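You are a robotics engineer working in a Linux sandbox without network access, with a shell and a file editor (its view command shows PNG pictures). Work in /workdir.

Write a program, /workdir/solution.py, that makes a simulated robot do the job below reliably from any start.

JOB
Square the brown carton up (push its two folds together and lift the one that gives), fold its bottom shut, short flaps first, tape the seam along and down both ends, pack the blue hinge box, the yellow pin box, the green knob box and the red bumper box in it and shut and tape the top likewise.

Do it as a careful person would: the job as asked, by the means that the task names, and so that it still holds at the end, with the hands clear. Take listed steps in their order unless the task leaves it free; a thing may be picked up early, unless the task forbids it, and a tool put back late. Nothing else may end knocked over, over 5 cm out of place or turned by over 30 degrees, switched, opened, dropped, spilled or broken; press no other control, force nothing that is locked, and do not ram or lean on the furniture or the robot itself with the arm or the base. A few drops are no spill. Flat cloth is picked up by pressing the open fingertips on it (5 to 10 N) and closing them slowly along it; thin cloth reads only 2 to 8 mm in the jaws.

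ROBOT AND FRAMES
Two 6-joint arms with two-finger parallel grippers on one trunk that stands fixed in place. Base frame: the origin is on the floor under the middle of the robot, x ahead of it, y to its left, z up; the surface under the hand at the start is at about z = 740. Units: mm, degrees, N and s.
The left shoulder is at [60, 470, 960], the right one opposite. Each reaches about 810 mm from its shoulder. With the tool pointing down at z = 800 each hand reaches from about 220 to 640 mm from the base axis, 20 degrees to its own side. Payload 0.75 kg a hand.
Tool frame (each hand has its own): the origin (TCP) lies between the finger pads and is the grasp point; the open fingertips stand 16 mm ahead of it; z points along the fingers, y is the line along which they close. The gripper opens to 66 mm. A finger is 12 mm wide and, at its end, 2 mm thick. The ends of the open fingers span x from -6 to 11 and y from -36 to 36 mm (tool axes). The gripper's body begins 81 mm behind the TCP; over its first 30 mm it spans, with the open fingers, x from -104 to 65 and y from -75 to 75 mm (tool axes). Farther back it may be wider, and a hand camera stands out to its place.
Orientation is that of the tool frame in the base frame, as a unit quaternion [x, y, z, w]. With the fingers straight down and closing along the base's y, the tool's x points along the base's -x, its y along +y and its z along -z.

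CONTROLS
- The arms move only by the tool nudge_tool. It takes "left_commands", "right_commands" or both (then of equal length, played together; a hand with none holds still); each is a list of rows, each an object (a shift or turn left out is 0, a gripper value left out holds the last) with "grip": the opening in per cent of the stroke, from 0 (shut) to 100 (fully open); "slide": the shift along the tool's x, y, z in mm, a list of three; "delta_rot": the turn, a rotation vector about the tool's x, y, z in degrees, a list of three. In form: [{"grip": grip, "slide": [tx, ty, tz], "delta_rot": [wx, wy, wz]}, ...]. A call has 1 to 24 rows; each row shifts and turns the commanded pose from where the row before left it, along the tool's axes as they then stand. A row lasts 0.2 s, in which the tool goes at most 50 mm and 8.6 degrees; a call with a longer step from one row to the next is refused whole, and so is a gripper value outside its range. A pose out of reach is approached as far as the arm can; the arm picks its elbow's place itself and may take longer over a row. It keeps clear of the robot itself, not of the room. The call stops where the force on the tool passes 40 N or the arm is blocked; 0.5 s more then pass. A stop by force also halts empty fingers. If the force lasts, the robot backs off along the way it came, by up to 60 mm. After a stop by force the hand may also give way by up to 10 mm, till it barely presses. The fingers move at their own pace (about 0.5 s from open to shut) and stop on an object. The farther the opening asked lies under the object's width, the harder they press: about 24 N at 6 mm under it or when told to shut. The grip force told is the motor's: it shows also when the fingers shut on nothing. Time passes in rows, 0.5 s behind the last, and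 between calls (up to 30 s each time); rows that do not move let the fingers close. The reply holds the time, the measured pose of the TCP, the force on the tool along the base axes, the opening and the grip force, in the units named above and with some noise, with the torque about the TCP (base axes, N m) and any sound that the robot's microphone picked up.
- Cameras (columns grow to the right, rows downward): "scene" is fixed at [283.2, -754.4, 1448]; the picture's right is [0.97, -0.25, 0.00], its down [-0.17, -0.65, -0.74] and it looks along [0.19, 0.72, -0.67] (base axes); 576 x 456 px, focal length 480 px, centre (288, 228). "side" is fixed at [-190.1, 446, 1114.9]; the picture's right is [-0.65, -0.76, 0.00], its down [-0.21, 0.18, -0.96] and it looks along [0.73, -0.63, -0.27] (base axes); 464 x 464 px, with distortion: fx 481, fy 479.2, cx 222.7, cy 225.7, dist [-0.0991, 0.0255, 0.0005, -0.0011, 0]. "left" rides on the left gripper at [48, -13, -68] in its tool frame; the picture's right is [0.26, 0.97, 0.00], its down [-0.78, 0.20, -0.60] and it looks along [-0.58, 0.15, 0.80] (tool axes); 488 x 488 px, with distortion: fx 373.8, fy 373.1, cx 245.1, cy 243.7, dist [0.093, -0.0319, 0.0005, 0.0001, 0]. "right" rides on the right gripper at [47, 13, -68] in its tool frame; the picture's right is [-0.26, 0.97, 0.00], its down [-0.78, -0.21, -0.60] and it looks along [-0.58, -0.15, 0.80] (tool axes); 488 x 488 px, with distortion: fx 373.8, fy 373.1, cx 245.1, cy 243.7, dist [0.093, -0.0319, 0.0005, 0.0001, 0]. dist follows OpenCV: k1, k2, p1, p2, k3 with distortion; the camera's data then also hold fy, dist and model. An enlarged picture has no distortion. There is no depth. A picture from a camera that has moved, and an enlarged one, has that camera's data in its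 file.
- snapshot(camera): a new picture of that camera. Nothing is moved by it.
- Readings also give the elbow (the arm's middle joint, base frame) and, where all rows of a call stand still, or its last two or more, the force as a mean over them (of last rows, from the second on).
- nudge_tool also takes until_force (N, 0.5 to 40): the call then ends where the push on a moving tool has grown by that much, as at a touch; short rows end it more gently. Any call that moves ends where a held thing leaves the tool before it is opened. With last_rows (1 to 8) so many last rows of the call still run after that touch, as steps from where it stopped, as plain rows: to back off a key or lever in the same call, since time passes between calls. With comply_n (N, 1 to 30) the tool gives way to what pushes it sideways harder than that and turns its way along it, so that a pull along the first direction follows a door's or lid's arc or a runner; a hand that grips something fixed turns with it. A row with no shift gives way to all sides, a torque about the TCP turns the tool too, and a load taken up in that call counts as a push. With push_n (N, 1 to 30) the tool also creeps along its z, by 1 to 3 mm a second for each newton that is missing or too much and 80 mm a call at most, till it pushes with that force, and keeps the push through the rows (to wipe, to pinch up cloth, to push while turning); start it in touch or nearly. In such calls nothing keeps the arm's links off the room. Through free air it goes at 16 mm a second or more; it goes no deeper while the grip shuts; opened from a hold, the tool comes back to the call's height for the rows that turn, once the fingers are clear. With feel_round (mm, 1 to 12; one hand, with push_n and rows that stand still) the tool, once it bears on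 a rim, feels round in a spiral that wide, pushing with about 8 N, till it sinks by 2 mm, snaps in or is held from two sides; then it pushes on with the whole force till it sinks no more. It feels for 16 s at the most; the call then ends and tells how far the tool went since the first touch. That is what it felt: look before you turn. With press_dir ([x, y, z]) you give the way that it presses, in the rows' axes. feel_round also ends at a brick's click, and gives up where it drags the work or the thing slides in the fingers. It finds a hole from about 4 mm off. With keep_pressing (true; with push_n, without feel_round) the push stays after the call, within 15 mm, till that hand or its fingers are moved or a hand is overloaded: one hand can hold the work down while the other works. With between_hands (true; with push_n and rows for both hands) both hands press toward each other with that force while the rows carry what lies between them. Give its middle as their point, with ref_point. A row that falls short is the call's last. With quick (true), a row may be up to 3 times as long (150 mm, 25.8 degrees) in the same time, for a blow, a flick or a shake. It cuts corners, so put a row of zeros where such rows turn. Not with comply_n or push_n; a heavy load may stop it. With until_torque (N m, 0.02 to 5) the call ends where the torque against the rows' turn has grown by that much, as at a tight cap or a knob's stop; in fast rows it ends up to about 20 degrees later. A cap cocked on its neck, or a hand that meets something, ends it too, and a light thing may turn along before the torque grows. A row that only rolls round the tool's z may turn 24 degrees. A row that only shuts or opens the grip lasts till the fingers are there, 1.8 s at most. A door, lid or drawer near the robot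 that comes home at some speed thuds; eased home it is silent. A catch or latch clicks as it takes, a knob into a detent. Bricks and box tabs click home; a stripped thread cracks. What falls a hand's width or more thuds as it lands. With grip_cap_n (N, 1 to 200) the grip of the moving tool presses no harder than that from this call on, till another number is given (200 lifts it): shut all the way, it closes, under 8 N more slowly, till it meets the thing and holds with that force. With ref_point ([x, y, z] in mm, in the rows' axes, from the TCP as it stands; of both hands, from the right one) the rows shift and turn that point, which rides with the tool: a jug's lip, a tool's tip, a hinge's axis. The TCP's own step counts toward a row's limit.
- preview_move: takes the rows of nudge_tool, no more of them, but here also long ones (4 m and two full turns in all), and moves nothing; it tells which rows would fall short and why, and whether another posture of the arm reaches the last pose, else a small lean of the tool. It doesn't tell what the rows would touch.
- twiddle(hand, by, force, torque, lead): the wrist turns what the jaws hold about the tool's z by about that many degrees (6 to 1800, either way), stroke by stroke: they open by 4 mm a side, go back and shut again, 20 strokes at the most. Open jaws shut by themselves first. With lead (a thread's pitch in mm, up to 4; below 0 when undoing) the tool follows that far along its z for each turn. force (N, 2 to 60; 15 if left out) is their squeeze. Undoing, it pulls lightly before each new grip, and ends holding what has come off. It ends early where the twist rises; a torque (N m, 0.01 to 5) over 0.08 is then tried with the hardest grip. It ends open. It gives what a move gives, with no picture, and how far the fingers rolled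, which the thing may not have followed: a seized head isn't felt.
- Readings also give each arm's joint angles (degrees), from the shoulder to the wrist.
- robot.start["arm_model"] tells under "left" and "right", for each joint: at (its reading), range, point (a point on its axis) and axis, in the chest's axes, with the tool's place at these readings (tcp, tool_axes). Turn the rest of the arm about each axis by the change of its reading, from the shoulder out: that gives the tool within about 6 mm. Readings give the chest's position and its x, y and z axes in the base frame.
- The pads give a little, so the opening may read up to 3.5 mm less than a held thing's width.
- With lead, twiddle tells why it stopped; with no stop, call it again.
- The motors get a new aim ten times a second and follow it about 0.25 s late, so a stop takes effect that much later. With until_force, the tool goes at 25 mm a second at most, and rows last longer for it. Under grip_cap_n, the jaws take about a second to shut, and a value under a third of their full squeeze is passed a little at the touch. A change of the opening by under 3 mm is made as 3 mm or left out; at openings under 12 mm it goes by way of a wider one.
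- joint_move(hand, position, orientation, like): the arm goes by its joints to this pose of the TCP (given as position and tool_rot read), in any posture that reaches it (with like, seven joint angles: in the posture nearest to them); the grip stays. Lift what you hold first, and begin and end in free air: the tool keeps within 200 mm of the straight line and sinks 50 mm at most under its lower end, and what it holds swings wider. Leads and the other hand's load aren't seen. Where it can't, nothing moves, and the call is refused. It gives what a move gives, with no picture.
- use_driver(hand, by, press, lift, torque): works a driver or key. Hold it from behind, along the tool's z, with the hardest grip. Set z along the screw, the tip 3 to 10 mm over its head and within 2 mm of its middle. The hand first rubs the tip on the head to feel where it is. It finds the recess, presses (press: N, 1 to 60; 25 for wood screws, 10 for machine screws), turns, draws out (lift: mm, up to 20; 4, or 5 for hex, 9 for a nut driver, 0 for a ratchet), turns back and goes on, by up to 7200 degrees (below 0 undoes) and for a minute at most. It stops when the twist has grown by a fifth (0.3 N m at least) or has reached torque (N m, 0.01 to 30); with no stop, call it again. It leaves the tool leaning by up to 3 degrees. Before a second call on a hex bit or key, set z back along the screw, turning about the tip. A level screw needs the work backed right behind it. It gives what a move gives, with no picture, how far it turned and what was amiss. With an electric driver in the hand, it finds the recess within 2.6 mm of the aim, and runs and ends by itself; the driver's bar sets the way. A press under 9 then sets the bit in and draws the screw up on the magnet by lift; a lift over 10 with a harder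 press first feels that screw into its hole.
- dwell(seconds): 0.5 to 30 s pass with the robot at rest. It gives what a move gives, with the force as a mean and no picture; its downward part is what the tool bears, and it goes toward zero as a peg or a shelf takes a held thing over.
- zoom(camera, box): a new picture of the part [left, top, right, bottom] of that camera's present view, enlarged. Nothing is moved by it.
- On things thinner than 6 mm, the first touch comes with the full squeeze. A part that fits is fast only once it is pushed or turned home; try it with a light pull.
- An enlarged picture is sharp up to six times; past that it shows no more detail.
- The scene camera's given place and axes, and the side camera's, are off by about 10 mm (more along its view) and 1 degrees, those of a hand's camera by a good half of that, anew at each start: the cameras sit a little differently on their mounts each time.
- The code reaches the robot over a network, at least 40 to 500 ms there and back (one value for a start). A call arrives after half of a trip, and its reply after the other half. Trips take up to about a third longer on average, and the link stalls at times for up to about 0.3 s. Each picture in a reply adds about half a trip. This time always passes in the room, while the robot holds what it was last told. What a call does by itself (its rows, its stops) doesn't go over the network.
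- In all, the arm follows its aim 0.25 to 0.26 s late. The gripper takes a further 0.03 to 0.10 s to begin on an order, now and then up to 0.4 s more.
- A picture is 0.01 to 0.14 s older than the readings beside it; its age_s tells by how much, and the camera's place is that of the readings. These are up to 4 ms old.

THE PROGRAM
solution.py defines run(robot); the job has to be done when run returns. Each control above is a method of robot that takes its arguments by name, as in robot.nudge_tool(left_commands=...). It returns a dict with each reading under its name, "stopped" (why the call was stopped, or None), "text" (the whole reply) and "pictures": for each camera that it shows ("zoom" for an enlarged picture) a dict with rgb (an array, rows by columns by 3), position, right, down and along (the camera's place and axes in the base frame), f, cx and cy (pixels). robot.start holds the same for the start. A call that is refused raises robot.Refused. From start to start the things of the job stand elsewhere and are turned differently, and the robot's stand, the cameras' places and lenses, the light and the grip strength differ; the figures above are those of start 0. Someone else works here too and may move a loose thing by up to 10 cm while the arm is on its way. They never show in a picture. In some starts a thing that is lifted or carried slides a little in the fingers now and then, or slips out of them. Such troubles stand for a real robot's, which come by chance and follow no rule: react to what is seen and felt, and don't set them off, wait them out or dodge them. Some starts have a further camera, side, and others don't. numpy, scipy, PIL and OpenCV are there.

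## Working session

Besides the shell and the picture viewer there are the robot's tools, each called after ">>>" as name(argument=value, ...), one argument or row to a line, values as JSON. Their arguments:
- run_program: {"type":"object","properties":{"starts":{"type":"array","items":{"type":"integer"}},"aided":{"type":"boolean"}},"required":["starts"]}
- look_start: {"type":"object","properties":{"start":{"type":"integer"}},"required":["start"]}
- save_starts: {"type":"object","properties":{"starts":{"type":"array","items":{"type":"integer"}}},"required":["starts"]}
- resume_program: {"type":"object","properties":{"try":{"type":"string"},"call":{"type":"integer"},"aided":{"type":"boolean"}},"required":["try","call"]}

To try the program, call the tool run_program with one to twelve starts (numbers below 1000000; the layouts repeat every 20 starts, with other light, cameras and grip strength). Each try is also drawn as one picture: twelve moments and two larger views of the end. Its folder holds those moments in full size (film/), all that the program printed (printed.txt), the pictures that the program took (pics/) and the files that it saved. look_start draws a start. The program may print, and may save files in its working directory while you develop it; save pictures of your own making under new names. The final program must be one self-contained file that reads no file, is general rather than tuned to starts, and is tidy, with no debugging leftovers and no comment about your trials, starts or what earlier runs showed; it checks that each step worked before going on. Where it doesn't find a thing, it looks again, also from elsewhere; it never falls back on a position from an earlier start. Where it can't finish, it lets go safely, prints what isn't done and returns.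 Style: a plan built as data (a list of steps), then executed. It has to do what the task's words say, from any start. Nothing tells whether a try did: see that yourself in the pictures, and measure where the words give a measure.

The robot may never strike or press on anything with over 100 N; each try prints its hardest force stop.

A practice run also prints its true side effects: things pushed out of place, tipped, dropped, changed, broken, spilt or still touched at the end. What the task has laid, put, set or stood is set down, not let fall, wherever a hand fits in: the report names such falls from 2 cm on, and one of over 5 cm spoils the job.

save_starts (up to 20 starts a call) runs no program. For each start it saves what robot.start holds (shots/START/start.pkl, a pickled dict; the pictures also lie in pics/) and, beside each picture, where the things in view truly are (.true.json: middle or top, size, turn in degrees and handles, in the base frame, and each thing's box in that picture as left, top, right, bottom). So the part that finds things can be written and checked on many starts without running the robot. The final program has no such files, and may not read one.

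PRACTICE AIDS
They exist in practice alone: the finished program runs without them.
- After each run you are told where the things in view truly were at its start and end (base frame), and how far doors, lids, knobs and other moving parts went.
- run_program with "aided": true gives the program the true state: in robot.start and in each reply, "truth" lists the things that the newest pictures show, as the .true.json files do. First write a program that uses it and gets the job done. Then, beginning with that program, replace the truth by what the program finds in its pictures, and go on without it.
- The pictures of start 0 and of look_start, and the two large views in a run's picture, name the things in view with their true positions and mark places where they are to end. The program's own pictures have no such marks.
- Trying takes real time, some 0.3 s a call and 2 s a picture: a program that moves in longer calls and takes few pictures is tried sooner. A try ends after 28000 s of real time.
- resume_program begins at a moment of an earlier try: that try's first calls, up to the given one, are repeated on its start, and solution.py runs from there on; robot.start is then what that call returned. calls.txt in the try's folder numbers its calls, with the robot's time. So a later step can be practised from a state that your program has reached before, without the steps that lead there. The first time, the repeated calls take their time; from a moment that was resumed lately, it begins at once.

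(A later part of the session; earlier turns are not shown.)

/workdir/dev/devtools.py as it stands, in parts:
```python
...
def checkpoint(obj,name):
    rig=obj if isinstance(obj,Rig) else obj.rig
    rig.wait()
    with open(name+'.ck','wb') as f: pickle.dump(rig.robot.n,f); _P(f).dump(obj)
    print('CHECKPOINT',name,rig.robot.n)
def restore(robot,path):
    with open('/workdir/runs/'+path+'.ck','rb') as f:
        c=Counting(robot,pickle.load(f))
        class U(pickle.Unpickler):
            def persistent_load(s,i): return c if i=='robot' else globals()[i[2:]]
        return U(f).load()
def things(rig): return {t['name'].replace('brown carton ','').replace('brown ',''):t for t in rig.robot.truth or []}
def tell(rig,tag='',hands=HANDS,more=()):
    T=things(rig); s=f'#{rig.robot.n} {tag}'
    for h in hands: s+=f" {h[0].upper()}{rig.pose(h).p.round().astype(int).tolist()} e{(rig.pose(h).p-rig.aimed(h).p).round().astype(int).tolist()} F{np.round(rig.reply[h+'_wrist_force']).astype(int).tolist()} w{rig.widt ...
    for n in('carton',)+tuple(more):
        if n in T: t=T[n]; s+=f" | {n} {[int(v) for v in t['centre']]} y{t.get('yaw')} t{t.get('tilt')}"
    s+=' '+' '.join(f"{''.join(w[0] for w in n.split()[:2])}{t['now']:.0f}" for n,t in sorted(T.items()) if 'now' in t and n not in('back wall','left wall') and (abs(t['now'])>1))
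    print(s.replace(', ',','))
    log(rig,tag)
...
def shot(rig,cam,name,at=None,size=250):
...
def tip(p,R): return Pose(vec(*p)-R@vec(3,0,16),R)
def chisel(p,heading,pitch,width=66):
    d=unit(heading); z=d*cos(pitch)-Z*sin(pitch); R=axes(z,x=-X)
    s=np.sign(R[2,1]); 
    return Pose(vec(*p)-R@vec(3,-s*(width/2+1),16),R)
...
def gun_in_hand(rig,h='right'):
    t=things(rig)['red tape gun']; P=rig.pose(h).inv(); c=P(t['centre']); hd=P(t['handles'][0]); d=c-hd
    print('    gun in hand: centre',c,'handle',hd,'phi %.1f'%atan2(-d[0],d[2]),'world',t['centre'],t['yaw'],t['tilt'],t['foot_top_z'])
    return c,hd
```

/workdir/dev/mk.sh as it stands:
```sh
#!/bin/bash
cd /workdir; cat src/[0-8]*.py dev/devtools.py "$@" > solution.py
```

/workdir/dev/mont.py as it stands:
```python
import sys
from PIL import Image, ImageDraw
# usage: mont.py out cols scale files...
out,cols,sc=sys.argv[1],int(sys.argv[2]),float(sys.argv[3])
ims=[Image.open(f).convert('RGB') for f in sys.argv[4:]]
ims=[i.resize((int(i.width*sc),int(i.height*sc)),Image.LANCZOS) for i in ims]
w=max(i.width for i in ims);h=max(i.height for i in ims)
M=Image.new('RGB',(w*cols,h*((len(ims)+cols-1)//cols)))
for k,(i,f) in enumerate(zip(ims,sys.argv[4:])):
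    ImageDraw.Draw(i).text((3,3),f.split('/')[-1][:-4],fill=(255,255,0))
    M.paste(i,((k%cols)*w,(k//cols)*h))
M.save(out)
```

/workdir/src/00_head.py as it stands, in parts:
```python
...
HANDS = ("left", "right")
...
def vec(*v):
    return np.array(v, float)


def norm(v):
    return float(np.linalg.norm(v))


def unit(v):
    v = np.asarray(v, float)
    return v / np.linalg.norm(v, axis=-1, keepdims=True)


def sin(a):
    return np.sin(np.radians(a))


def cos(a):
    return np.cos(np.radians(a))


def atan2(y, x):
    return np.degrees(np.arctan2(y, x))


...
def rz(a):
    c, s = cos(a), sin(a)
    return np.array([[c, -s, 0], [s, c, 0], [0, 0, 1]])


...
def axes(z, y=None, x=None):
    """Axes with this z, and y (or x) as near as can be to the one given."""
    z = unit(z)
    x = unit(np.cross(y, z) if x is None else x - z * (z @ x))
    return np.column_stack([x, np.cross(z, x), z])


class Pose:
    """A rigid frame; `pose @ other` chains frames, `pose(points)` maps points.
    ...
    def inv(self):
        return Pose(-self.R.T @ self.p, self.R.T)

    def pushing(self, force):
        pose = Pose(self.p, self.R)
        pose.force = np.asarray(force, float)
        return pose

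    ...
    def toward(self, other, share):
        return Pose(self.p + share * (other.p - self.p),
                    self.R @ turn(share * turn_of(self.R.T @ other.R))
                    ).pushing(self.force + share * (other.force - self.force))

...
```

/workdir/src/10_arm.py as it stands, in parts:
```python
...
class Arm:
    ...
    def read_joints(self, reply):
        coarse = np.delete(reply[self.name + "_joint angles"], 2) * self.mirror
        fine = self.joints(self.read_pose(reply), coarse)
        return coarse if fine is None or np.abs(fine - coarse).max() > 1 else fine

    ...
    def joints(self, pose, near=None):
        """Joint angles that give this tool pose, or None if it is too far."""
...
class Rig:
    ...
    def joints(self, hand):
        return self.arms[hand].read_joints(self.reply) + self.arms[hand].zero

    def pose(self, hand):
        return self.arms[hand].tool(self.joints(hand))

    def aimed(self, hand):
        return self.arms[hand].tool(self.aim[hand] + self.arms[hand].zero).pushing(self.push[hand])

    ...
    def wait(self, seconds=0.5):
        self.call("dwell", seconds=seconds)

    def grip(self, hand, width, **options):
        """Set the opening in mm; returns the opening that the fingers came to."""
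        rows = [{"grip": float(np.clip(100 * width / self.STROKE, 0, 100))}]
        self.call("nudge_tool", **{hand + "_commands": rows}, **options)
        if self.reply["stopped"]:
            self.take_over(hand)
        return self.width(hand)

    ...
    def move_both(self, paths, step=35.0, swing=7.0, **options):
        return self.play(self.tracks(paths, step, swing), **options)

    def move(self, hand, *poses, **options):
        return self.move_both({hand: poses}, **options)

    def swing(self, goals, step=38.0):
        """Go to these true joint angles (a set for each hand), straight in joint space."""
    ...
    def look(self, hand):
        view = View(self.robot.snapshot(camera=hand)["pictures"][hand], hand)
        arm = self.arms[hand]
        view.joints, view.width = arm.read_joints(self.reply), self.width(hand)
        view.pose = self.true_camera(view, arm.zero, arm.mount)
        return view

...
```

```bash
cd /workdir
cat >> dev/devtools.py <<'E'
def true_hold(rig,h='right'):
    t=things(rig)['red tape gun']; P=rig.pose(h).inv(); c=P(t['centre']); hd=P(t['handles'][0]); d=c-hd
    u=unit(d*[1,0,1]); v=Y*np.sign(d[1]); R=np.column_stack([u,v,np.cross(u,v)])
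    R=R@rz(np.sign(d[1])*0+ (atan2(abs(d[1]),norm(d*[1,0,1]))-atan2(17,93.4)))
    return Pose(c,R)
ROLLER=vec(143.5,-46.5,0)
def gun_pose(p,t,lean):
    t=unit(t); u=-Z*cos(lean)-t*sin(lean); v=-t*cos(lean)+Z*sin(lean); R=np.column_stack([u,v,np.cross(u,v)])
    return Pose(vec(*p)-R@ROLLER,R)
def roller(rig,h='right'): return (rig.pose(h)@true_hold(rig,h))(ROLLER)
E
cat > dev/e14.py <<'E'
def run(robot):
    rig=restore(robot,'022_start17/a'); h='right'
    rig.look(h); rig.wait()
    H=true_hold(rig); print(H.p,H.R,roller(rig)); rig.load[h]=(3.5,H(vec(25,0,0)))
    T=lambda p,lean=0:gun_pose(p,-Y,lean)@H.inv()
    L=tip((400,-60,747),axes(vec(0.2,-.4,-1),y=X)); 
    rig.swing({'left':rig.arms['left'].joints(L+Z*120)}); rig.move('left',L+Z*10); rig.move('left',L,L.pushing(-12*Z),step=5)
    rig.move(h,T((440,-550,880)),T((440,-240,860)),step=25,swing=4); tell(rig); gun_in_hand(rig)
    H=true_hold(rig)
    rig.move(h,T((440,-240,775)),step=10); print(roller(rig)); 
    checkpoint(rig,'a')
    def say(tag): tell(rig,tag,[h]); print('    roller',roller(rig),'dq',rig.arms[h].read_joints(rig.reply)-rig.aim[h],'M',rig.reply['right_moment']); gun_in_hand(rig)
    rig.move(h,T((440,-240,765)),T((440,-240,765)).pushing(-6*Z),step=3); say('press')
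    for y in(-270,-320,-380):
        rig.move(h,T((440,y,765)).pushing(-6*Z),step=6); say(y)
    shot(rig,'scene','s1',(440,-340,800),130)
    rig.move(h,T((440,-420,785)),step=6); say('off'); shot(rig,'scene','s2',(440,-380,800),130); shot(rig,h,'h2')
    for k,z in enumerate((810,840,880)):
        rig.move(h,T((440,-420,z)),step=6); say(z); shot(rig,'scene',f's{k+3}',(440,-380,800),130)
    print(rig.reply['text'])
E
dev/mk.sh dev/e14.py
```

```text
(no output)
```

>>> resume_program(
  try="022_start17",
  call=29,
  aided=true,
)

```text
start 17: the program ran to its end; ended at 82 s after 22 calls; force stops 0; side effects: spares carton left bottom is still touched; spares gun is still touched; picture: runs/023_start17/film.png
truly, at the start (base frame, mm): brown carton middle [440.0, -150.0, 742.0], turned -90.0 degrees; blue hinge box middle [395.0, 180.0, 769.0], turned -90.0 degrees; brown carton inside top [395.0, -150.0, 828.0], turned -90.0 degrees; yellow pin box middle [395.0, 65.0, 764.0], turned -90.0 degrees; green knob box middle [485.0, 180.0, 769.0], turned -90.0 degrees; red bumper box middle [485.0, 65.0, 761.0], turned -90.0 degrees; spares board middle [440.0, 125.0, 744.0], turned -90.0 degrees; brown carton left bottom flap middle [350.0, -115.0, 749.0], turned to 0.0 degrees (shut 90.0, open 0.0); brown carton front bottom flap middle [346.0, -150.0, 742.0], turned to 0.0 degrees (shut 90.0, open 0.0); brown carton left wall middle [440.0, -115.0, 749.0], turned to 2.0 degrees (shut 90.0, open 0.0); brown carton back bottom flap middle [346.0, -320.0, 752.0], turned to 0.0 degrees (shut 90.0, open 0.0); brown carton back wall middle [440.0, -320.0, 752.0], turned to 178.0 degrees (shut 90.0, open 0.0); brown carton right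 bottom flap middle [350.0, -355.0, 745.0], turned to -0.0 degrees (shut 90.0, open 0.0); brown carton left top flap middle [530.0, -115.0, 749.0], turned to 0.0 degrees (shut 90.0, open 0.0); brown carton front top flap middle [534.0, -150.0, 742.0], turned to 0.0 degrees (shut 90.0, open 0.0); brown carton right wall middle [440.0, -355.0, 745.0], turned to 2.0 degrees (shut 90.0, open 0.0)
truly, at the end (base frame, mm): brown carton middle [441.0, -152.0, 742.0], turned -90.0 degrees; blue hinge box middle [395.0, 180.0, 769.0], turned -90.0 degrees; brown carton inside top [396.0, -152.0, 828.0], turned -90.0 degrees; yellow pin box middle [395.0, 65.0, 764.0], turned -90.0 degrees; green knob box middle [485.0, 180.0, 769.0], turned -90.0 degrees; red bumper box middle [485.0, 65.0, 761.0], turned -90.0 degrees; brown carton left wall middle [441.0, -117.0, 749.0], turned to 2.0 degrees (shut 90.0, open 0.0); brown carton left bottom flap middle [351.0, -117.0, 748.0], turned to 0.3 degrees (shut 90.0, open 0.0); brown carton front bottom flap middle [347.0, -152.0, 742.0], turned to -0.0 degrees (shut 90.0, open 0.0); brown carton left top flap middle [531.0, -117.0, 749.0], turned to 0.0 degrees (shut 90.0, open 0.0); red tape gun middle [437.0, -372.0, 1016.0], turned -142.0 degrees; brown carton front top flap middle [535.0, -152.0, 742.0], turned to -0.0 degrees (shut 90.0, open 0.0); spares board middle [440.0, 125.0, 744.0], turned -90.0 degrees; brown carton back wall middle [441.0, -322.0, 752.0], turned to 178.0 degrees (shut 90.0, open 0.0); brown carton back bottom flap middle [347.0, -322.0, 752.0], turned to 0.0 degrees (shut 90.0, open 0.0); brown carton back top flap middle [535.0, -322.0, 752.0], turned to 0.0 degrees (shut 90.0, open 0.0)
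truly, parts that move: brown carton left bottom flap turns from 90 (shut) to 0 (open) degrees: 0 at the start, 0 to 0.3 on the way, 0.3 at the end; brown carton front bottom flap turns from 90 (shut) to 0 (open) degrees: 0 at the start, 0 to 0 on the way, -0 at the end; brown carton left wall turns from 90 (shut) to 0 (open) degrees: 2 at the start, 2 to 2 on the way, 2 at the end; brown carton back bottom flap turns from 90 (shut) to 0 (open) degrees: 0 at the start, 0 to 0 on the way, 0 at the end; brown carton back wall turns from 90 (shut) to 0 (open) degrees: 178 at the start, 178 to 178 on the way, 178 at the end; brown carton right bottom flap turns from 90 (shut) to 0 (open) degrees: -0 at the start, -0 to -0 on the way, -0 at the end; brown carton left top flap turns from 90 (shut) to 0 (open) degrees: 0 at the start, 0 to 0 on the way, 0 at the end; brown carton front top flap turns from 90 (shut) to 0 (open) degrees: 0 at the start, 0 to 0 on the way, -0 at the end
-0.03, -0.13]
    gun in hand: centre [ 35.7  14.6 116.2] handle [ 1.8 -2.7 29.7] phi -21.4 world [438.0, -269.0, 907.0] -126.0 90 [753.0, 1061.0]
#41 -380 R[429,-343,1028] e[-2,4,2] F[6,4,4] w22 | carton [441,-152,742] y-90.0 t0 rw2
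    roller [ 436.2 -375.7  762.6] dq [ 0.8 -0.4  0.1 -0.5 -0.1  0.4] M [-0.26, -0.09, -0.11]
    gun in hand: centre [ 37.5  14.9 116.6] handle [ 2.1 -2.8 29.7] phi -22.2 world [437.0, -329.0, 906.0] -105.0 90 [752.0, 1061.0]
#43 off R[429,-385,1044] e[-2,2,-2] F[1,1,-9] w22 | carton [441,-152,742] y-90.0 t0 
    roller [ 432.2 -419.9  779. ] dq [ 0.5  0.1  0.1 -0.3  0.3  0.3] M [-0.02, -0.12, -0.08]
    gun in hand: centre [ 37.4  14.1 116.3] handle [ 2.8 -2.8 30.2] phi -21.9 world [435.0, -372.0, 922.0] -146.0 91 [767.0, 1077.0]
#46 810 R[430,-385,1069] e[-1,2,-2] F[0,1,-10] w22 | carton [441,-152,742] y-90.0 t0 
    roller [ 435.7 -420.1  803. ] dq [ 0.3  0.2  0.2 -0.2 -0.   0.2] M [-0.03, -0.14, -0.05]
    gun in hand: centre [ 36.9  14.1 117. ] handle [ 2.7 -2.6 29.6] phi -21.4 world [437.0, -372.0, 946.0] -146.0 91 [792.0, 1101.0]
#48 840 R[430,-385,1095] e[-1,2,-6] F[0,0,-9] w22 | carton [441,-152,742] y-90.0 t0 
    roller [ 435.5 -420.1  830. ] dq [ 0.4  0.   1.  -0.2 -0.8  0.4] M [-0.04, -0.13, -0.06]
    gun in hand: centre [ 36.9  14.  116.6] handle [ 2.5 -2.6 29.2] phi -21.5 world [437.0, -372.0, 973.0] -146.0 91 [818.0, 1128.0]
#50 880 R[431,-385,1138] e[0,1,-3] F[-8,-2,-10] w22 | carton [441,-152,742] y-90.0 t0 
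    roller [ 434.4 -420.1  873.1] dq [ 0.3  0.2  0.3 -0.2 -0.1 -0.1] M [-0.03, -0.13, -0.07]
    gun in hand: centre [ 37.3  14.6 116.3] handle [ 2.2 -2.3 29.3] phi -22.0 world [437.0, -372.0, 1016.0] -142.0 91 [861.0, 1171.0]
clock: 81.3
left_position: [396.1, -66.8, 778.1]
left_tool_rot: [0.652, 0.722, -0.09, 0.214]
left_wrist_force: [-1.8, 4.0, 21.4]
left_moment: [0.17, 0.69, -0.15]
left_gripper_width: 65.6
left_grasp_force: 0.1
left_joint angles: [56.8, 53.3, 0.0, 63.4, 6.0, 36.8, -31.4]
left_elbow: [211.1, 239.0, 1091.1]
right_position: [433.0, -387.2, 1138.7]
right_tool_rot: [0.044, 0.981, 0.006, 0.187]
right_wrist_force: [-8.0, -1.8, -10.1]
right_moment: [-0.03, -0.13, -0.07]
right_gripper_width: 21.7
right_grasp_force: 25.9
right_joint angles: [15.7, -8.0, 0.0, 86.6, -6.1, 80.8, 20.7]
right_elbow: [76.8, -465.1, 1265.1]
right joints allow a turn about the tool's z of: [150.0, -190.0]
chest position: [-0.1, -0.0, 960.1]
chest axes: [[1.0, 0.0, 0.0002], [0.0, 1.0, -0.0001], [-0.0002, 0.0001, 1.0]]
```

```bash
cd /workdir; r=runs/023_start17; head -22 $r/printed.txt | cut -c1-200; python3 dev/mont.py tmp/a.png 3 0.9 $r/s1.png $r/s2.png $r/s3.png $r/s4.png $r/s5.png $r/h2.png
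```

```text
[ 35.9  15.1 111.4] [[ 0.4 -0.  -0.9]
 [ 0.   1.   0. ]
 [ 0.9 -0.   0.4]] [ 363.4 -600.7  878.7]
#35  L[394,-60,772] e[-3,-3,10] F[-4,6,20] w66 R[429,-207,1119] e[-3,1,-1] F[-8,-7,-10] w22 | carton [441,-151,742] y-90.0 t0 
    gun in hand: centre [ 33.5  13.8 112.8] handle [-0.3 -3.6 25.4] phi -21.1 world [440.0, -195.0, 1002.0] -77.0 90 [848.0, 1157.0]
[ 435.  -239.9  769. ]
CHECKPOINT a 37
#38 press R[428,-204,1028] e[-2,3,2] F[1,2,8] w22 | carton [441,-152,742] y-90.0 t0 
    roller [ 438.6 -239.1  763. ] dq [ 0.7 -0.3  0.2 -0.7 -0.1  0.3] M [-0.34, -0.12, 0.05]
    gun in hand: centre [ 36.1  14.3 116.5] handle [ 1.5 -2.6 29.2] phi -21.6 world [438.0, -191.0, 906.0] -114.0 90 [752.0, 1061.0]
#39 -270 R[428,-235,1028] e[-3,2,2] F[5,6,6] w22 | carton [441,-152,742] y-90.0 t0 
    roller [ 438.7 -266.4  763.5] dq [ 0.6 -0.6  0.5 -0.6 -0.5  0.3] M [-0.24, -0.08, -0.06]
    gun in hand: centre [ 35.7  15.  116. ] handle [ 1.3 -2.4 29.6] phi -21.7 world [438.0, -220.0, 907.0] -106.0 90 [753.0, 1060.0]
#40 -320 R[429,-283,1028] e[-2,4,2] F[6,5,5] w22 | carton [441,-152,742] y-90.0 t0 rw2
    roller [ 438.8 -315.4  763.5] dq [ 0.6 -0.3  0.  -0.2 -0.1  0.1] M [-0.24, -0.03, -0.13]
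    gun in hand: centre [ 35.7  14.6 116.2] handle [ 1.8 -2.7 29.7] phi -21.4 world [438.0, -269.0, 907.0] -126.0 90 [753.0, 1061.0]
#41 -380 R[429,-343,1028] e[-2,4,2] F[6,4,4] w22 | carton [441,-152,742] y-90.0 t0 rw2
    roller [ 436.2 -375.7  762.6] dq [ 0.8 -0.4  0.1 -0.5 -0.1  0.4] M [-0.26, -0.09, -0.11]
    gun in hand: centre [ 37.5  14.9 116.6] handle [ 2.1 -2.8 29.7] phi -22.2 world [437.0, -329.0, 906.0] -105.0 90 [752.0, 1061.0]
#43 off R[429,-385,1044] e[-2,2,-2] F[1,1,-9] w22 | carton [441,-152,742] y-90.0 t0 
    roller [ 432.2 -419.9  779. ] dq [ 0.5  0.1  0.1 -0.3  0.3  0.3] M [-0.02, -0.12, -0.08]
    gun in hand: centre [ 37.4  14.1 116.3] handle [ 2.8 -2.8 30.2] phi -21.9 world [435.0, -372.0, 922.0] -146.0 91 [767.0, 1077.0]
```

View /workdir/tmp/a.png

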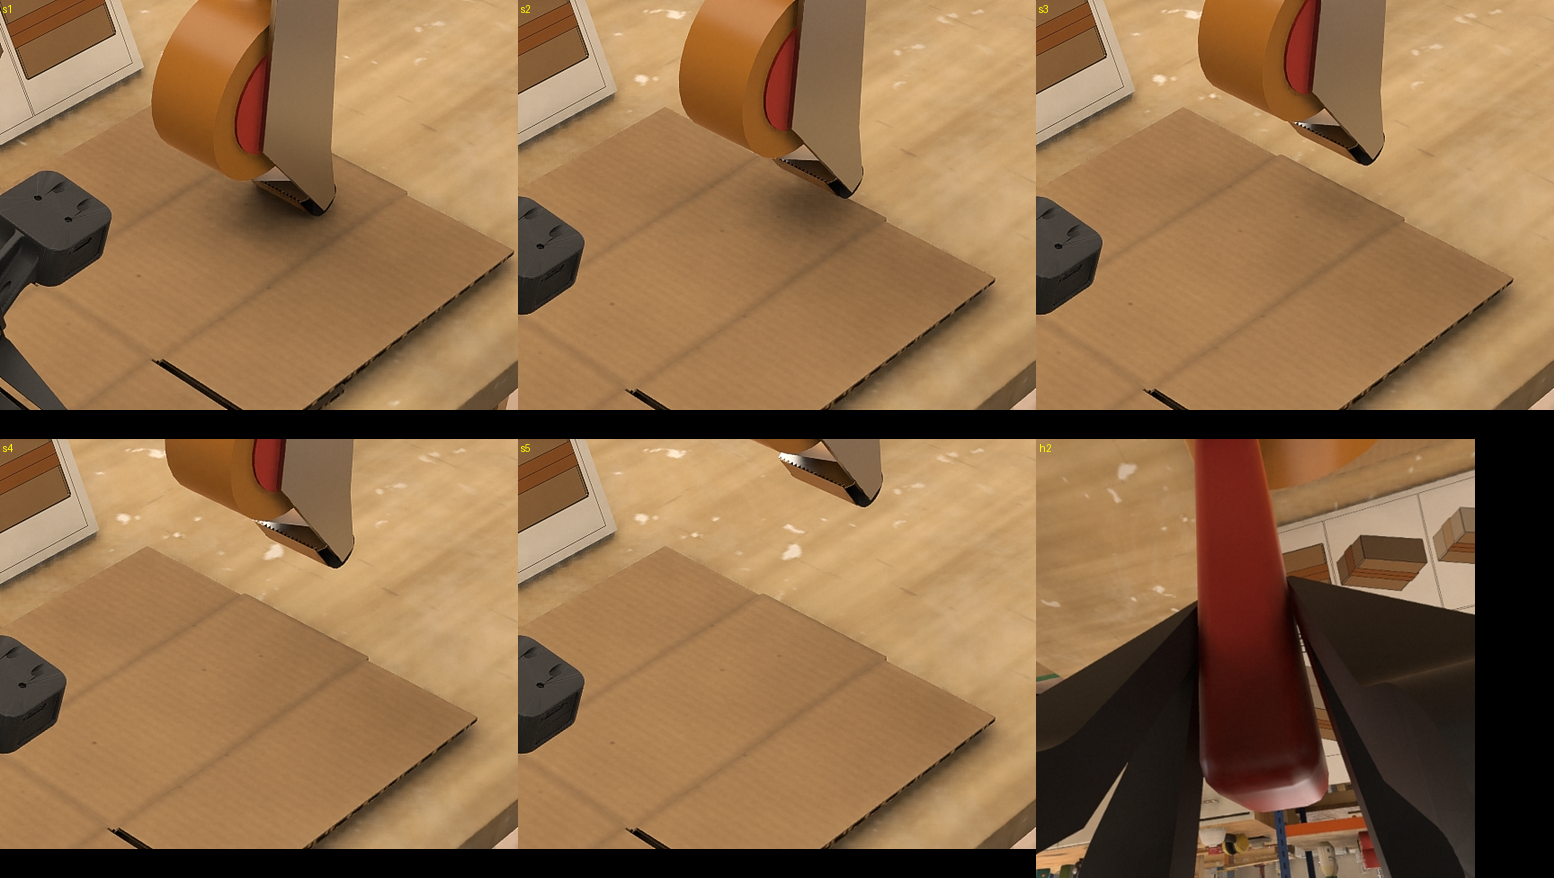

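```bash
cd /workdir; cat > dev/e15.py <<'E'
def run(robot):
    rig=restore(robot,'023_start17/a'); h='right'
    rig.look(h); rig.wait()
    for k,(lean,F) in enumerate(((0,15),(-36,12),(45,8))):
        H=true_hold(rig); rig.load[h]=(3.5,H(vec(25,0,0)))
        T=lambda p,lean=0:gun_pose(p,-Y,lean)@H.inv()
        def say(tag): tell(rig,tag,[h]); print('    roller',roller(rig)); gun_in_hand(rig)
        y0=-330 if lean<0 else -290
        rig.move(h,T((440,y0,790),lean),step=15); rig.move(h,T((440,y0,765),lean),T((440,y0,765),lean).pushing(-F*Z),step=3); rig.wait(2); say(lean)
        rig.move(h,T((440,y0-70,765),lean).pushing(-F*Z),step=4); say(lean)
        shot(rig,'scene',f's{k}',(440,-360,800),130)
        rig.move(h,T((440,y0-90,790),lean),step=6)
        shot(rig,'scene',f't{k}',(440,-360,800),130)
E
dev/mk.sh dev/e15.py
```

```text
(no output)
```

>>> resume_program(
  try="023_start17",
  call=37,
  aided=true,
)

```text
start 17: the program ran to its end; ended at 113 s after 23 calls; force stops 0; side effects: spares carton left bottom is still touched; spares gun is still touched; picture: runs/024_start17/film.png
truly, at the start (base frame, mm): brown carton middle [440.0, -150.0, 742.0], turned -90.0 degrees; blue hinge box middle [395.0, 180.0, 769.0], turned -90.0 degrees; brown carton inside top [395.0, -150.0, 828.0], turned -90.0 degrees; yellow pin box middle [395.0, 65.0, 764.0], turned -90.0 degrees; green knob box middle [485.0, 180.0, 769.0], turned -90.0 degrees; red bumper box middle [485.0, 65.0, 761.0], turned -90.0 degrees; spares board middle [440.0, 125.0, 744.0], turned -90.0 degrees; brown carton left bottom flap middle [350.0, -115.0, 749.0], turned to 0.0 degrees (shut 90.0, open 0.0); brown carton front bottom flap middle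 [346.0, -150.0, 742.0], turned to 0.0 degrees (shut 90.0, open 0.0); brown carton left wall middle [440.0, -115.0, 749.0], turned to 2.0 degrees (shut 90.0, open 0.0); brown carton back bottom flap middle [346.0, -320.0, 752.0], turned to 0.0 degrees (shut 90.0, open 0.0); brown carton back wall middle [440.0, -320.0, 752.0], turned to 178.0 degrees (shut 90.0, open 0.0); brown carton right bottom flap middle [350.0, -355.0, 745.0], turned to -0.0 degrees (shut 90.0, open 0.0); brown carton left top flap middle [530.0, -115.0, 749.0], turned to 0.0 degrees (shut 90.0, open 0.0); brown carton front top flap middle [534.0, -150.0, 742.0], turned to 0.0 degrees (shut 90.0, open 0.0); brown carton right wall middle [440.0, -355.0, 745.0], turned to 2.0 degrees (shut 90.0, open 0.0)
truly, at the end (base frame, mm): brown carton middle [441.0, -152.0, 742.0], turned -90.0 degrees; blue hinge box middle [395.0, 180.0, 769.0], turned -90.0 degrees; brown carton inside top [396.0, -152.0, 828.0], turned -90.0 degrees; yellow pin box middle [395.0, 65.0, 764.0], turned -90.0 degrees; green knob box middle [485.0, 180.0, 769.0], turned -90.0 degrees; red bumper box middle [485.0, 65.0, 761.0], turned -90.0 degrees; brown carton left wall middle [441.0, -117.0, 749.0], turned to 2.0 degrees (shut 90.0, open 0.0); brown carton left bottom flap middle [351.0, -117.0, 748.0], turned to 0.2 degrees (shut 90.0, open 0.0); brown carton front bottom flap middle [347.0, -152.0, 742.0], turned to 0.0 degrees (shut 90.0, open 0.0); brown carton left top flap middle [531.0, -117.0, 749.0], turned to 0.0 degrees (shut 90.0, open 0.0); red tape gun middle [439.0, -443.0, 912.0], turned 89.0 degrees; brown carton front top flap middle [535.0, -152.0, 742.0], turned to 0.0 degrees (shut 90.0,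 open 0.0); spares board middle [440.0, 125.0, 744.0], turned -90.0 degrees; brown carton back wall middle [441.0, -322.0, 752.0], turned to 178.0 degrees (shut 90.0, open 0.0); brown carton back bottom flap middle [347.0, -322.0, 752.0], turned to 0.0 degrees (shut 90.0, open 0.0); brown carton back top flap middle [535.0, -322.0, 752.0], turned to 0.0 degrees (shut 90.0, open 0.0)
truly, parts that move: brown carton left bottom flap turns from 90 (shut) to 0 (open) degrees: 0 at the start, 0 to 0.3 on the way, 0.2 at the end; brown carton front bottom flap turns from 90 (shut) to 0 (open) degrees: 0 at the start, 0 to 0 on the way, 0 at the end; brown carton left wall turns from 90 (shut) to 0 (open) degrees: 2 at the start, 2 to 2 on the way, 2 at the end; brown carton back bottom flap turns from 90 (shut) to 0 (open) degrees: 0 at the start, 0 to 0 on the way, 0 at the end; brown carton back wall turns from 90 (shut) to 0 (open) degrees: 178 at the start, 178 to 178 on the way, 178 at the end; brown carton right bottom flap turns from 90 (shut) to 0 (open) degrees: -0 at the start, -0 to -0 on the way, -0 at the end; brown carton left top flap turns from 90 (shut) to 0 (open) degrees: 0 at the start, 0 to 0 on the way, 0 at the end; brown carton front top flap turns from 90 (shut) to 0 (open) degrees: 0 at the start, 0 to 0 on the way, 0 at the end
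#42 0 R[429,-257,1031] e[-1,1,-2] F[2,2,15] w22 | carton [441,-152,742] y-90.0 t0 
    roller [ 440.3 -291.1  763. ]
    gun in hand: centre [ 31.7  14.2 121.4] handle [ 1.9 -2.1 32.3] phi -18.5 world [439.0, -243.0, 906.0] -78.0 90 [752.0, 1061.0]
#43 0 R[426,-324,1031] e[-4,4,-2] F[3,4,10] w22 | carton [441,-152,742] y-90.0 t0 rw2
    roller [ 435.  -358.1  763. ]
    gun in hand: centre [ 31.   13.9 121.6] handle [ 1.8 -2.2 32.2] phi -18.1 world [434.0, -310.0, 906.0] -90.0 90 [752.0, 1060.0]
#49 -36 R[426,-146,954] e[-6,0,-9] F[0,1,4] w22 | carton [441,-152,742] y-90.0 t0 
    roller [ 437.2 -336.9  761.5]
    gun in hand: centre [ 28.2  10.1 123.3] handle [ 0.  -3.6 33.8] phi -17.5 world [436.0, -212.0, 846.0] -90.0 90 [686.0, 1005.0]
#50 -36 R[426,-214,950] e[-5,2,-13] F[7,10,-2] w22 | carton [441,-152,742] y-90.0 t0 
    roller [ 437.8 -408.9  761.4]
    gun in hand: centre [ 28.5   8.5 123.9] handle [ 0.4 -3.3 34. ] phi -17.4 world [436.0, -282.0, 843.0] -89.0 90 [685.0, 1001.0]
#56 45 R[429,-454,976] e[-1,4,-3] F[0,-1,5] w22 | carton [441,-152,742] y-90.0 t0 rw2
    roller [ 442.5 -274.4  766.4]
    gun in hand: centre [ 29.2  19.9 127.4] handle [ 4.4 -0.4 38.1] phi -15.5 world [439.0, -348.0, 898.0] 88.0 90 [748.0, 1048.0]
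#57 45 R[427,-522,974] e[-3,6,-5] F[-5,4,0] w22 | carton [441,-152,742] y-90.0 t0 rw2
    roller [ 438.  -339.5  766.4]
    gun in hand: centre [ 28.6  21.4 127.2] handle [ 4.1 -0.3 37.8] phi -15.4 world [436.0, -415.0, 897.0] 89.0 90 [748.0, 1046.0]
```

```bash
cd /workdir; r=runs/024_start17; python3 dev/mont.py tmp/a.png 3 0.9 $r/s?.png $r/t?.png
```

```text
(no output)
```

View /workdir/tmp/a.png

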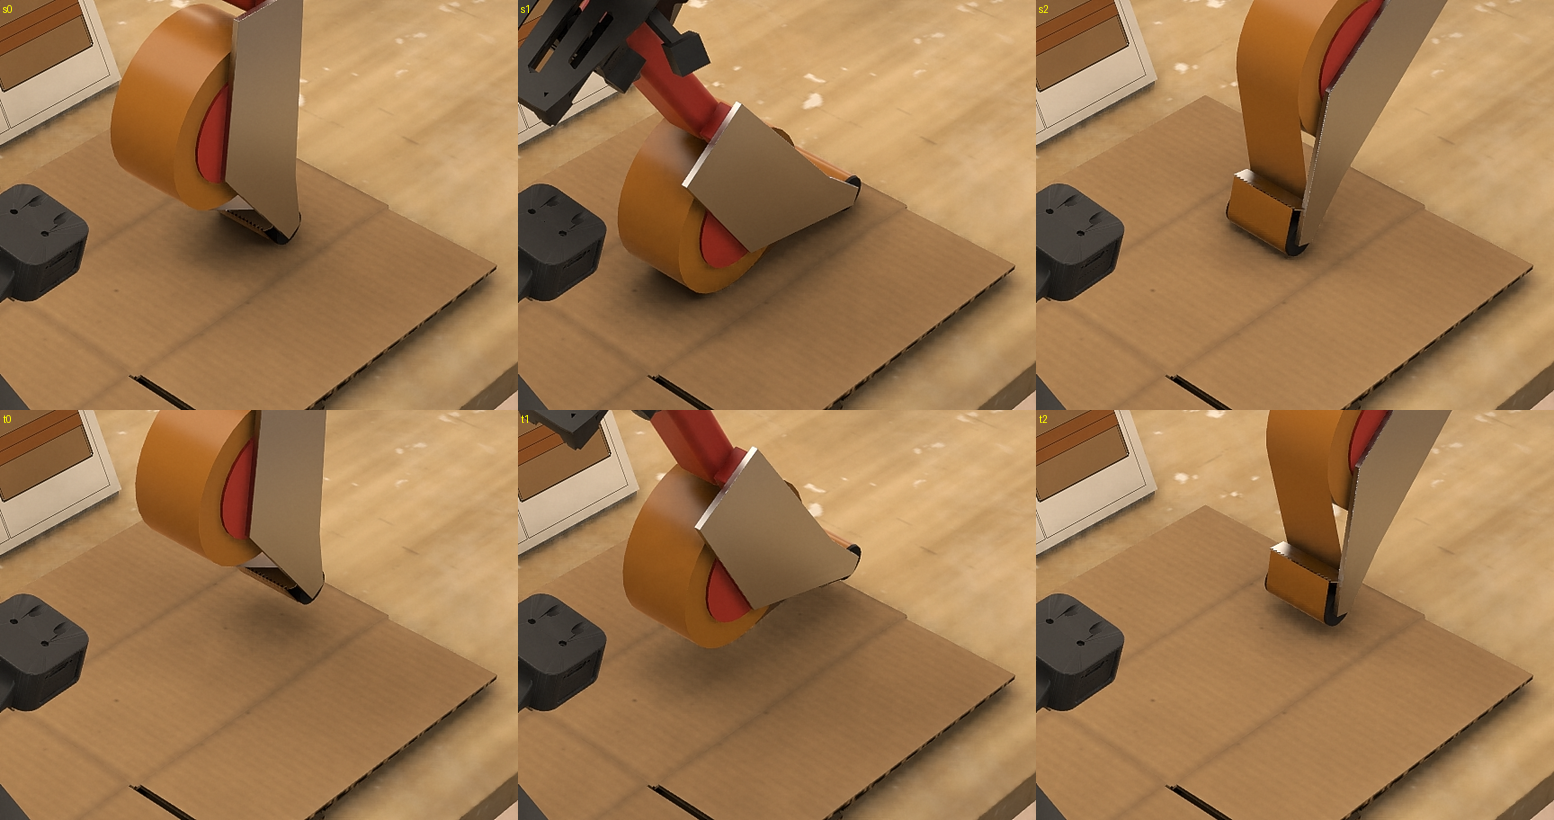

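```bash
cd /workdir
cat > src/30_things.py <<'E'

# ---------------------------------------------------------------- the things of the job

TABLE = 740.0

# The carton's frame lies in the middle of its walls: x toward the left (short) wall,
# y toward the back (long) wall, z toward its top. Lengths run between the creases.
LENGTH, WIDTH, BOARD = 240.0, 170.0, 3.5
LONG_CREASE, SHORT_CREASE, FLAP = 50.6, 47.0, 85.5
E
cat >> dev/devtools.py <<'E'
def true_carton(rig,refresh=False):
    if refresh: rig.robot.snapshot(camera='scene'); rig.wait()
    T=things(rig); th=90.
    for n in('left wall','right wall'):
        if n in T: th=T[n]['now']
    if 'back wall' in T: th=180-T['back wall']['now']
    d=vec(-cos(th),sin(th),0); n=vec(sin(th),cos(th),0)
    W={'front':-85*d-Y*1.75,'back':85*d+Y*1.75,'left':120*X+1.75*n,'right':-120*X-1.75*n}
    A=[];B=[]
    for k,w in W.items():
        t=T.get('carton' if k=='front' else k+' wall')
        if t: A.append(w);B.append(t['centre'])
        for e,s in(('top',1),('bottom',-1)):
            t=T.get(f'{k} {e} flap')
            if t: A.append(w+Z*s*(50.6 if k in('front','back') else 47));B.append(t['pivot'])
    A=np.array(A);B=np.array(B); R=Rotation.align_vectors(B-B.mean(0),A-A.mean(0))[0].as_matrix()
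    K=Pose(B.mean(0)-R@A.mean(0),R); return K,th
def say_carton(rig,tag=''):
    K,th=true_carton(rig); print('   ',tag,'K',K.p,'yaw %.1f'%K.yaw,'Z',K.R[:,2]*100,'th',th)
E
cat > dev/e16.py <<'E'
def square(rig,C0):
    U=C0.R[:,1]
    def frame(th): return C0-U*np.interp(th,(25,70),(0,100))
    A=lambda th,C:C(vec(0,-120-170*cos(th),3.5+170*sin(th)))
    R=lambda th,C:chisel(A(th,C),U,70)
    Ls=[];Rs=[]
    for th in(2,2.1,4,7,10,15,20,25,32,40,48,55,62,70,80,90,97):
        C=frame(th); F=np.interp(th,(2,2.1,10,25,50),(4,18,18,10,7)); f=F*unit(C(vec(0,120,3.5))-A(th,C))-Z*np.interp(th,(70,90),(0,3))
        Ls.append(chisel(C(vec(0,121,1.5)),-U,np.interp(th,(40,70),(66,42)),2).pushing(-(f@U)*U-2*Z)); Rs.append(R(th,C).pushing(f))
    rig.move_both({'left':Ls,'right':Rs},step=6); tell(rig)
    L=rig.aimed('left')
    rig.move('right',R(97,C).pushing(-8*Z+2*U))
    rig.move('left',L+U*10,L+U*40+Z*60,L+U*150+Z*150)
    rig.move('right',*[R(th,C).pushing(-np.interp(th,(97,125),(8,5))*Z+np.interp(th,(97,125),(2,0))*U) for th in np.linspace(97,134,9)],step=10); tell(rig)
    rig.move('right',*[R(th,C).pushing(-np.interp(th,(88,135),(0,5))*Z) for th in np.linspace(134,88,10)],R(88,C)+Z*10-U*30,R(88,C)+Z*60-U*100,step=10); tell(rig)
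def clamp(K,side,at,pitch,gap,force,camera):
    inward=-side*X; R=axes(inward*cos(pitch)+camera*Z*-sin(pitch)*-1,x=camera*Z)
    return (K@tip(side*X*(123.5+gap)+at,R)).pushing(K.R@inward*force)
def run(robot):
    rig=restore(robot,'019_start17/a')
    square(rig,Pose((383,-160,740),rz(-1)))
    K,th=true_carton(rig,True); say_carton(rig)
    S={'left':1,'right':-1}; at=vec(0,22,0)
    rig.grip('left',66)
    rig.swing({h:rig.arms[h].joints(clamp(K,s,at,0,40,0,1)+Z*80,rig.joints(h)) for h,s in S.items()}); print([rig.joints(h) for h in HANDS])
    rig.move_both({h:[clamp(K,s,at,0,25,0,1)] for h,s in S.items()})
    rig.move_both({h:[clamp(K,s,at,0,0,0,1),clamp(K,s,at,0,0,6,1)] for h,s in S.items()},step=6); tell(rig); say_carton(rig)
    goal=Pose((385,-170,740+136),np.column_stack([Y,X,-Z]))
    path=[K+Z*40]+[Pose((K+Z*85).toward(goal+Z*35,a).p,K.toward(goal,a).R) for a in(0.2,0.5,0.8,1)]+[goal+Z*8]
    rig.move_both({h:[clamp(k,s,at,0,0,6,1) for k in path] for h,s in S.items()},step=15,swing=5); tell(rig); say_carton(rig)
    rig.move_both({h:[clamp(goal-Z*1,s,at,0,0,6,1),clamp(goal,s,at,0,0,0,1),clamp(goal,s,at,0,30,0,1)] for h,s in S.items()},step=4); tell(rig); say_carton(rig)
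    shot(rig,'scene','s1',(400,-200,880),300)
    checkpoint(rig,'a')
E
dev/mk.sh dev/e16.py
```

```text
(no output)
```

>>> resume_program(
  try="019_start17",
  call=17,
  aided=true,
)

```text
start 17: the program crashed; ended at 68 s after 15 calls; force stops 0; side effects: spares carton right is still touched; spares carton left is still touched; picture: runs/025_start17/film.png
truly, at the start (base frame, mm): brown carton middle [440.0, -150.0, 742.0], turned -90.0 degrees; blue hinge box middle [395.0, 180.0, 769.0], turned -90.0 degrees; brown carton inside top [395.0, -150.0, 828.0], turned -90.0 degrees; yellow pin box middle [395.0, 65.0, 764.0], turned -90.0 degrees; green knob box middle [485.0, 180.0, 769.0], turned -90.0 degrees; red bumper box middle [485.0, 65.0, 761.0], turned -90.0 degrees; spares board middle [440.0, 125.0, 744.0], turned -90.0 degrees; brown carton left bottom flap middle [350.0, -115.0, 749.0], turned to 0.0 degrees (shut 90.0, open 0.0); brown carton front bottom flap middle [346.0, -150.0, 742.0], turned to 0.0 degrees (shut 90.0, open 0.0); brown carton left wall middle [440.0, -115.0, 749.0], turned to 2.0 degrees (shut 90.0, open 0.0); brown carton back bottom flap middle [346.0, -320.0, 752.0], turned to 0.0 degrees (shut 90.0, open 0.0); brown carton back wall middle [440.0, -320.0, 752.0], turned to 178.0 degrees (shut 90.0, open 0.0); brown carton right bottom flap middle [350.0, -355.0, 745.0], turned to -0.0 degrees (shut 90.0, open 0.0); brown carton left top flap middle [530.0, -115.0, 749.0], turned to 0.0 degrees (shut 90.0, open 0.0); brown carton front top flap middle [534.0, -150.0, 742.0], turned to 0.0 degrees (shut 90.0, open 0.0); brown carton right wall middle [440.0, -355.0, 745.0], turned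 to 2.0 degrees (shut 90.0, open 0.0)
truly, at the end (base frame, mm): brown carton middle [386.0, -287.0, 742.0], turned -93.0 degrees; blue hinge box middle [395.0, 180.0, 769.0], turned -90.0 degrees; brown carton inside top [341.0, -285.0, 829.0], turned -93.0 degrees; yellow pin box middle [395.0, 65.0, 764.0], turned -90.0 degrees; green knob box middle [485.0, 180.0, 769.0], turned -90.0 degrees; red bumper box middle [485.0, 65.0, 761.0], turned -90.0 degrees; brown carton left wall middle [391.0, -166.0, 829.0], turned to 89.9 degrees (shut 90.0, open 0.0); brown carton right wall middle [380.0, -409.0, 829.0], turned to 89.9 degrees (shut 90.0, open 0.0); brown carton left bottom flap middle [301.0, -162.0, 829.0], turned to 0.0 degrees (shut 90.0, open 0.0); brown carton right top flap middle [470.0, -413.0, 828.0], turned to -0.0 degrees (shut 90.0, open 0.0); brown carton right bottom flap middle [290.0, -405.0, 828.0], turned to -0.0 degrees (shut 90.0, open 0.0); brown carton left top flap middle [481.0, -170.0, 829.0], turned to 0.0 degrees (shut 90.0, open 0.0); brown carton back wall middle [386.0, -287.0, 915.0], turned to 90.1 degrees (shut 90.0, open 0.0); brown carton back bottom flap middle [292.0, -283.0, 915.0], turned to 0.0 degrees (shut 90.0, open 0.0); brown carton back top flap middle [480.0, -292.0, 915.0], turned to 0.0 degrees (shut 90.0, open 0.0); red tape gun middle [470.0, -550.0, 769.0], turned 10.0 degrees
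truly, parts that move: brown carton left bottom flap turns from 90 (shut) to 0 (open) degrees: 0 at the start, 0 to 0 on the way, 0 at the end; brown carton front bottom flap turns from 90 (shut) to 0 (open) degrees: 0 at the start, 0 to 0 on the way, 0 at the end; brown carton left wall turns from 90 (shut) to 0 (open) degrees: 2 at the start, 2 to 135 on the way, 89.9 at the end; brown carton back bottom flap turns from 90 (shut) to 0 (open) degrees: 0 at the start, 0 to 0 on the way, 0 at the end; brown carton back wall turns from 90 (shut) to 0 (open) degrees: 178 at the start, 45 to 178 on the way, 90.1 at the end; brown carton right bottom flap turns from 90 (shut) to 0 (open) degrees: -0 at the start, -0 to -0 on the way, -0 at the end; brown carton left top flap turns from 90 (shut) to 0 (open) degrees: 0 at the start, 0 to 0 on the way, 0 at the end; brown carton front top flap turns from 90 (shut) to 0 (open) degrees: 0 at the start, 0 to 0.1 on the way, 0.1 at the end
#20  L[388,-129,754] e[2,-1,0] F[1,6,1] w0 R[383,-331,938] e[1,2,-1] F[-6,-7,6] w66 | carton [383,-268,744] y-92.0 t1 rw101
#23  L[388,22,901] e[-1,1,-3] F[6,-6,-3] w0 R[386,-238,892] e[2,-3,0] F[-6,-6,4] w66 | carton [384,-267,742] y-92.0 t0 rw135
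#25  L[388,23,901] e[-1,1,-2] F[4,-5,-3] w0 R[382,-459,1003] e[2,1,3] F[0,0,-4] w66 | carton [384,-265,742] y-91.0 t0 rw75
     K [ 383.8 -286.8  825.7] yaw 88.5 Z [100.   -2.6  -0.1] th 75.1
[array([ -48.9,   49. ,   78.5, -123.9,   54.6, -131. ]), array([-32.1,  31.9, 116.5,  63.4, 105.5, 118.2])]
#32  L[388,-147,852] e[3,1,5] F[-3,13,4] w66 R[378,-425,851] e[1,1,3] F[4,-10,-5] w66 | carton [386,-287,742] y-93.0 t0 rw90
     K [ 385.8 -287.3  828.6] yaw 87.4 Z [99.9 -4.5  0.1] th 89.9
Traceback (most recent call last):
  File "solution.py", line 699, in run
    rig.move_both({h:[clamp(k,s,at,0,0,6,1) for k in path] for h,s in S.items()},step=15,swing=5); tell(rig); say_carton(rig)
    ~~~~~~~~~~~~~^^^^^^^^^^^^^^^^^^^^^^^^^^^^^^^^^^^^^^^^^^^^^^^^^^^^^^^^^^^^^^^^^^^^^^^^^^^^^^^^
  File "solution.py", line 361, in move_both
    return self.play(self.tracks(paths, step, swing), **options)
                     ~~~~~~~~~~~^^^^^^^^^^^^^^^^^^^^
  File "solution.py", line 355, in tracks
    raise Failed(f"the {hand} hand cannot reach {goal.p.round()}")
<run_path>.Failed: the left hand cannot reach [400. -89. 928.]
```

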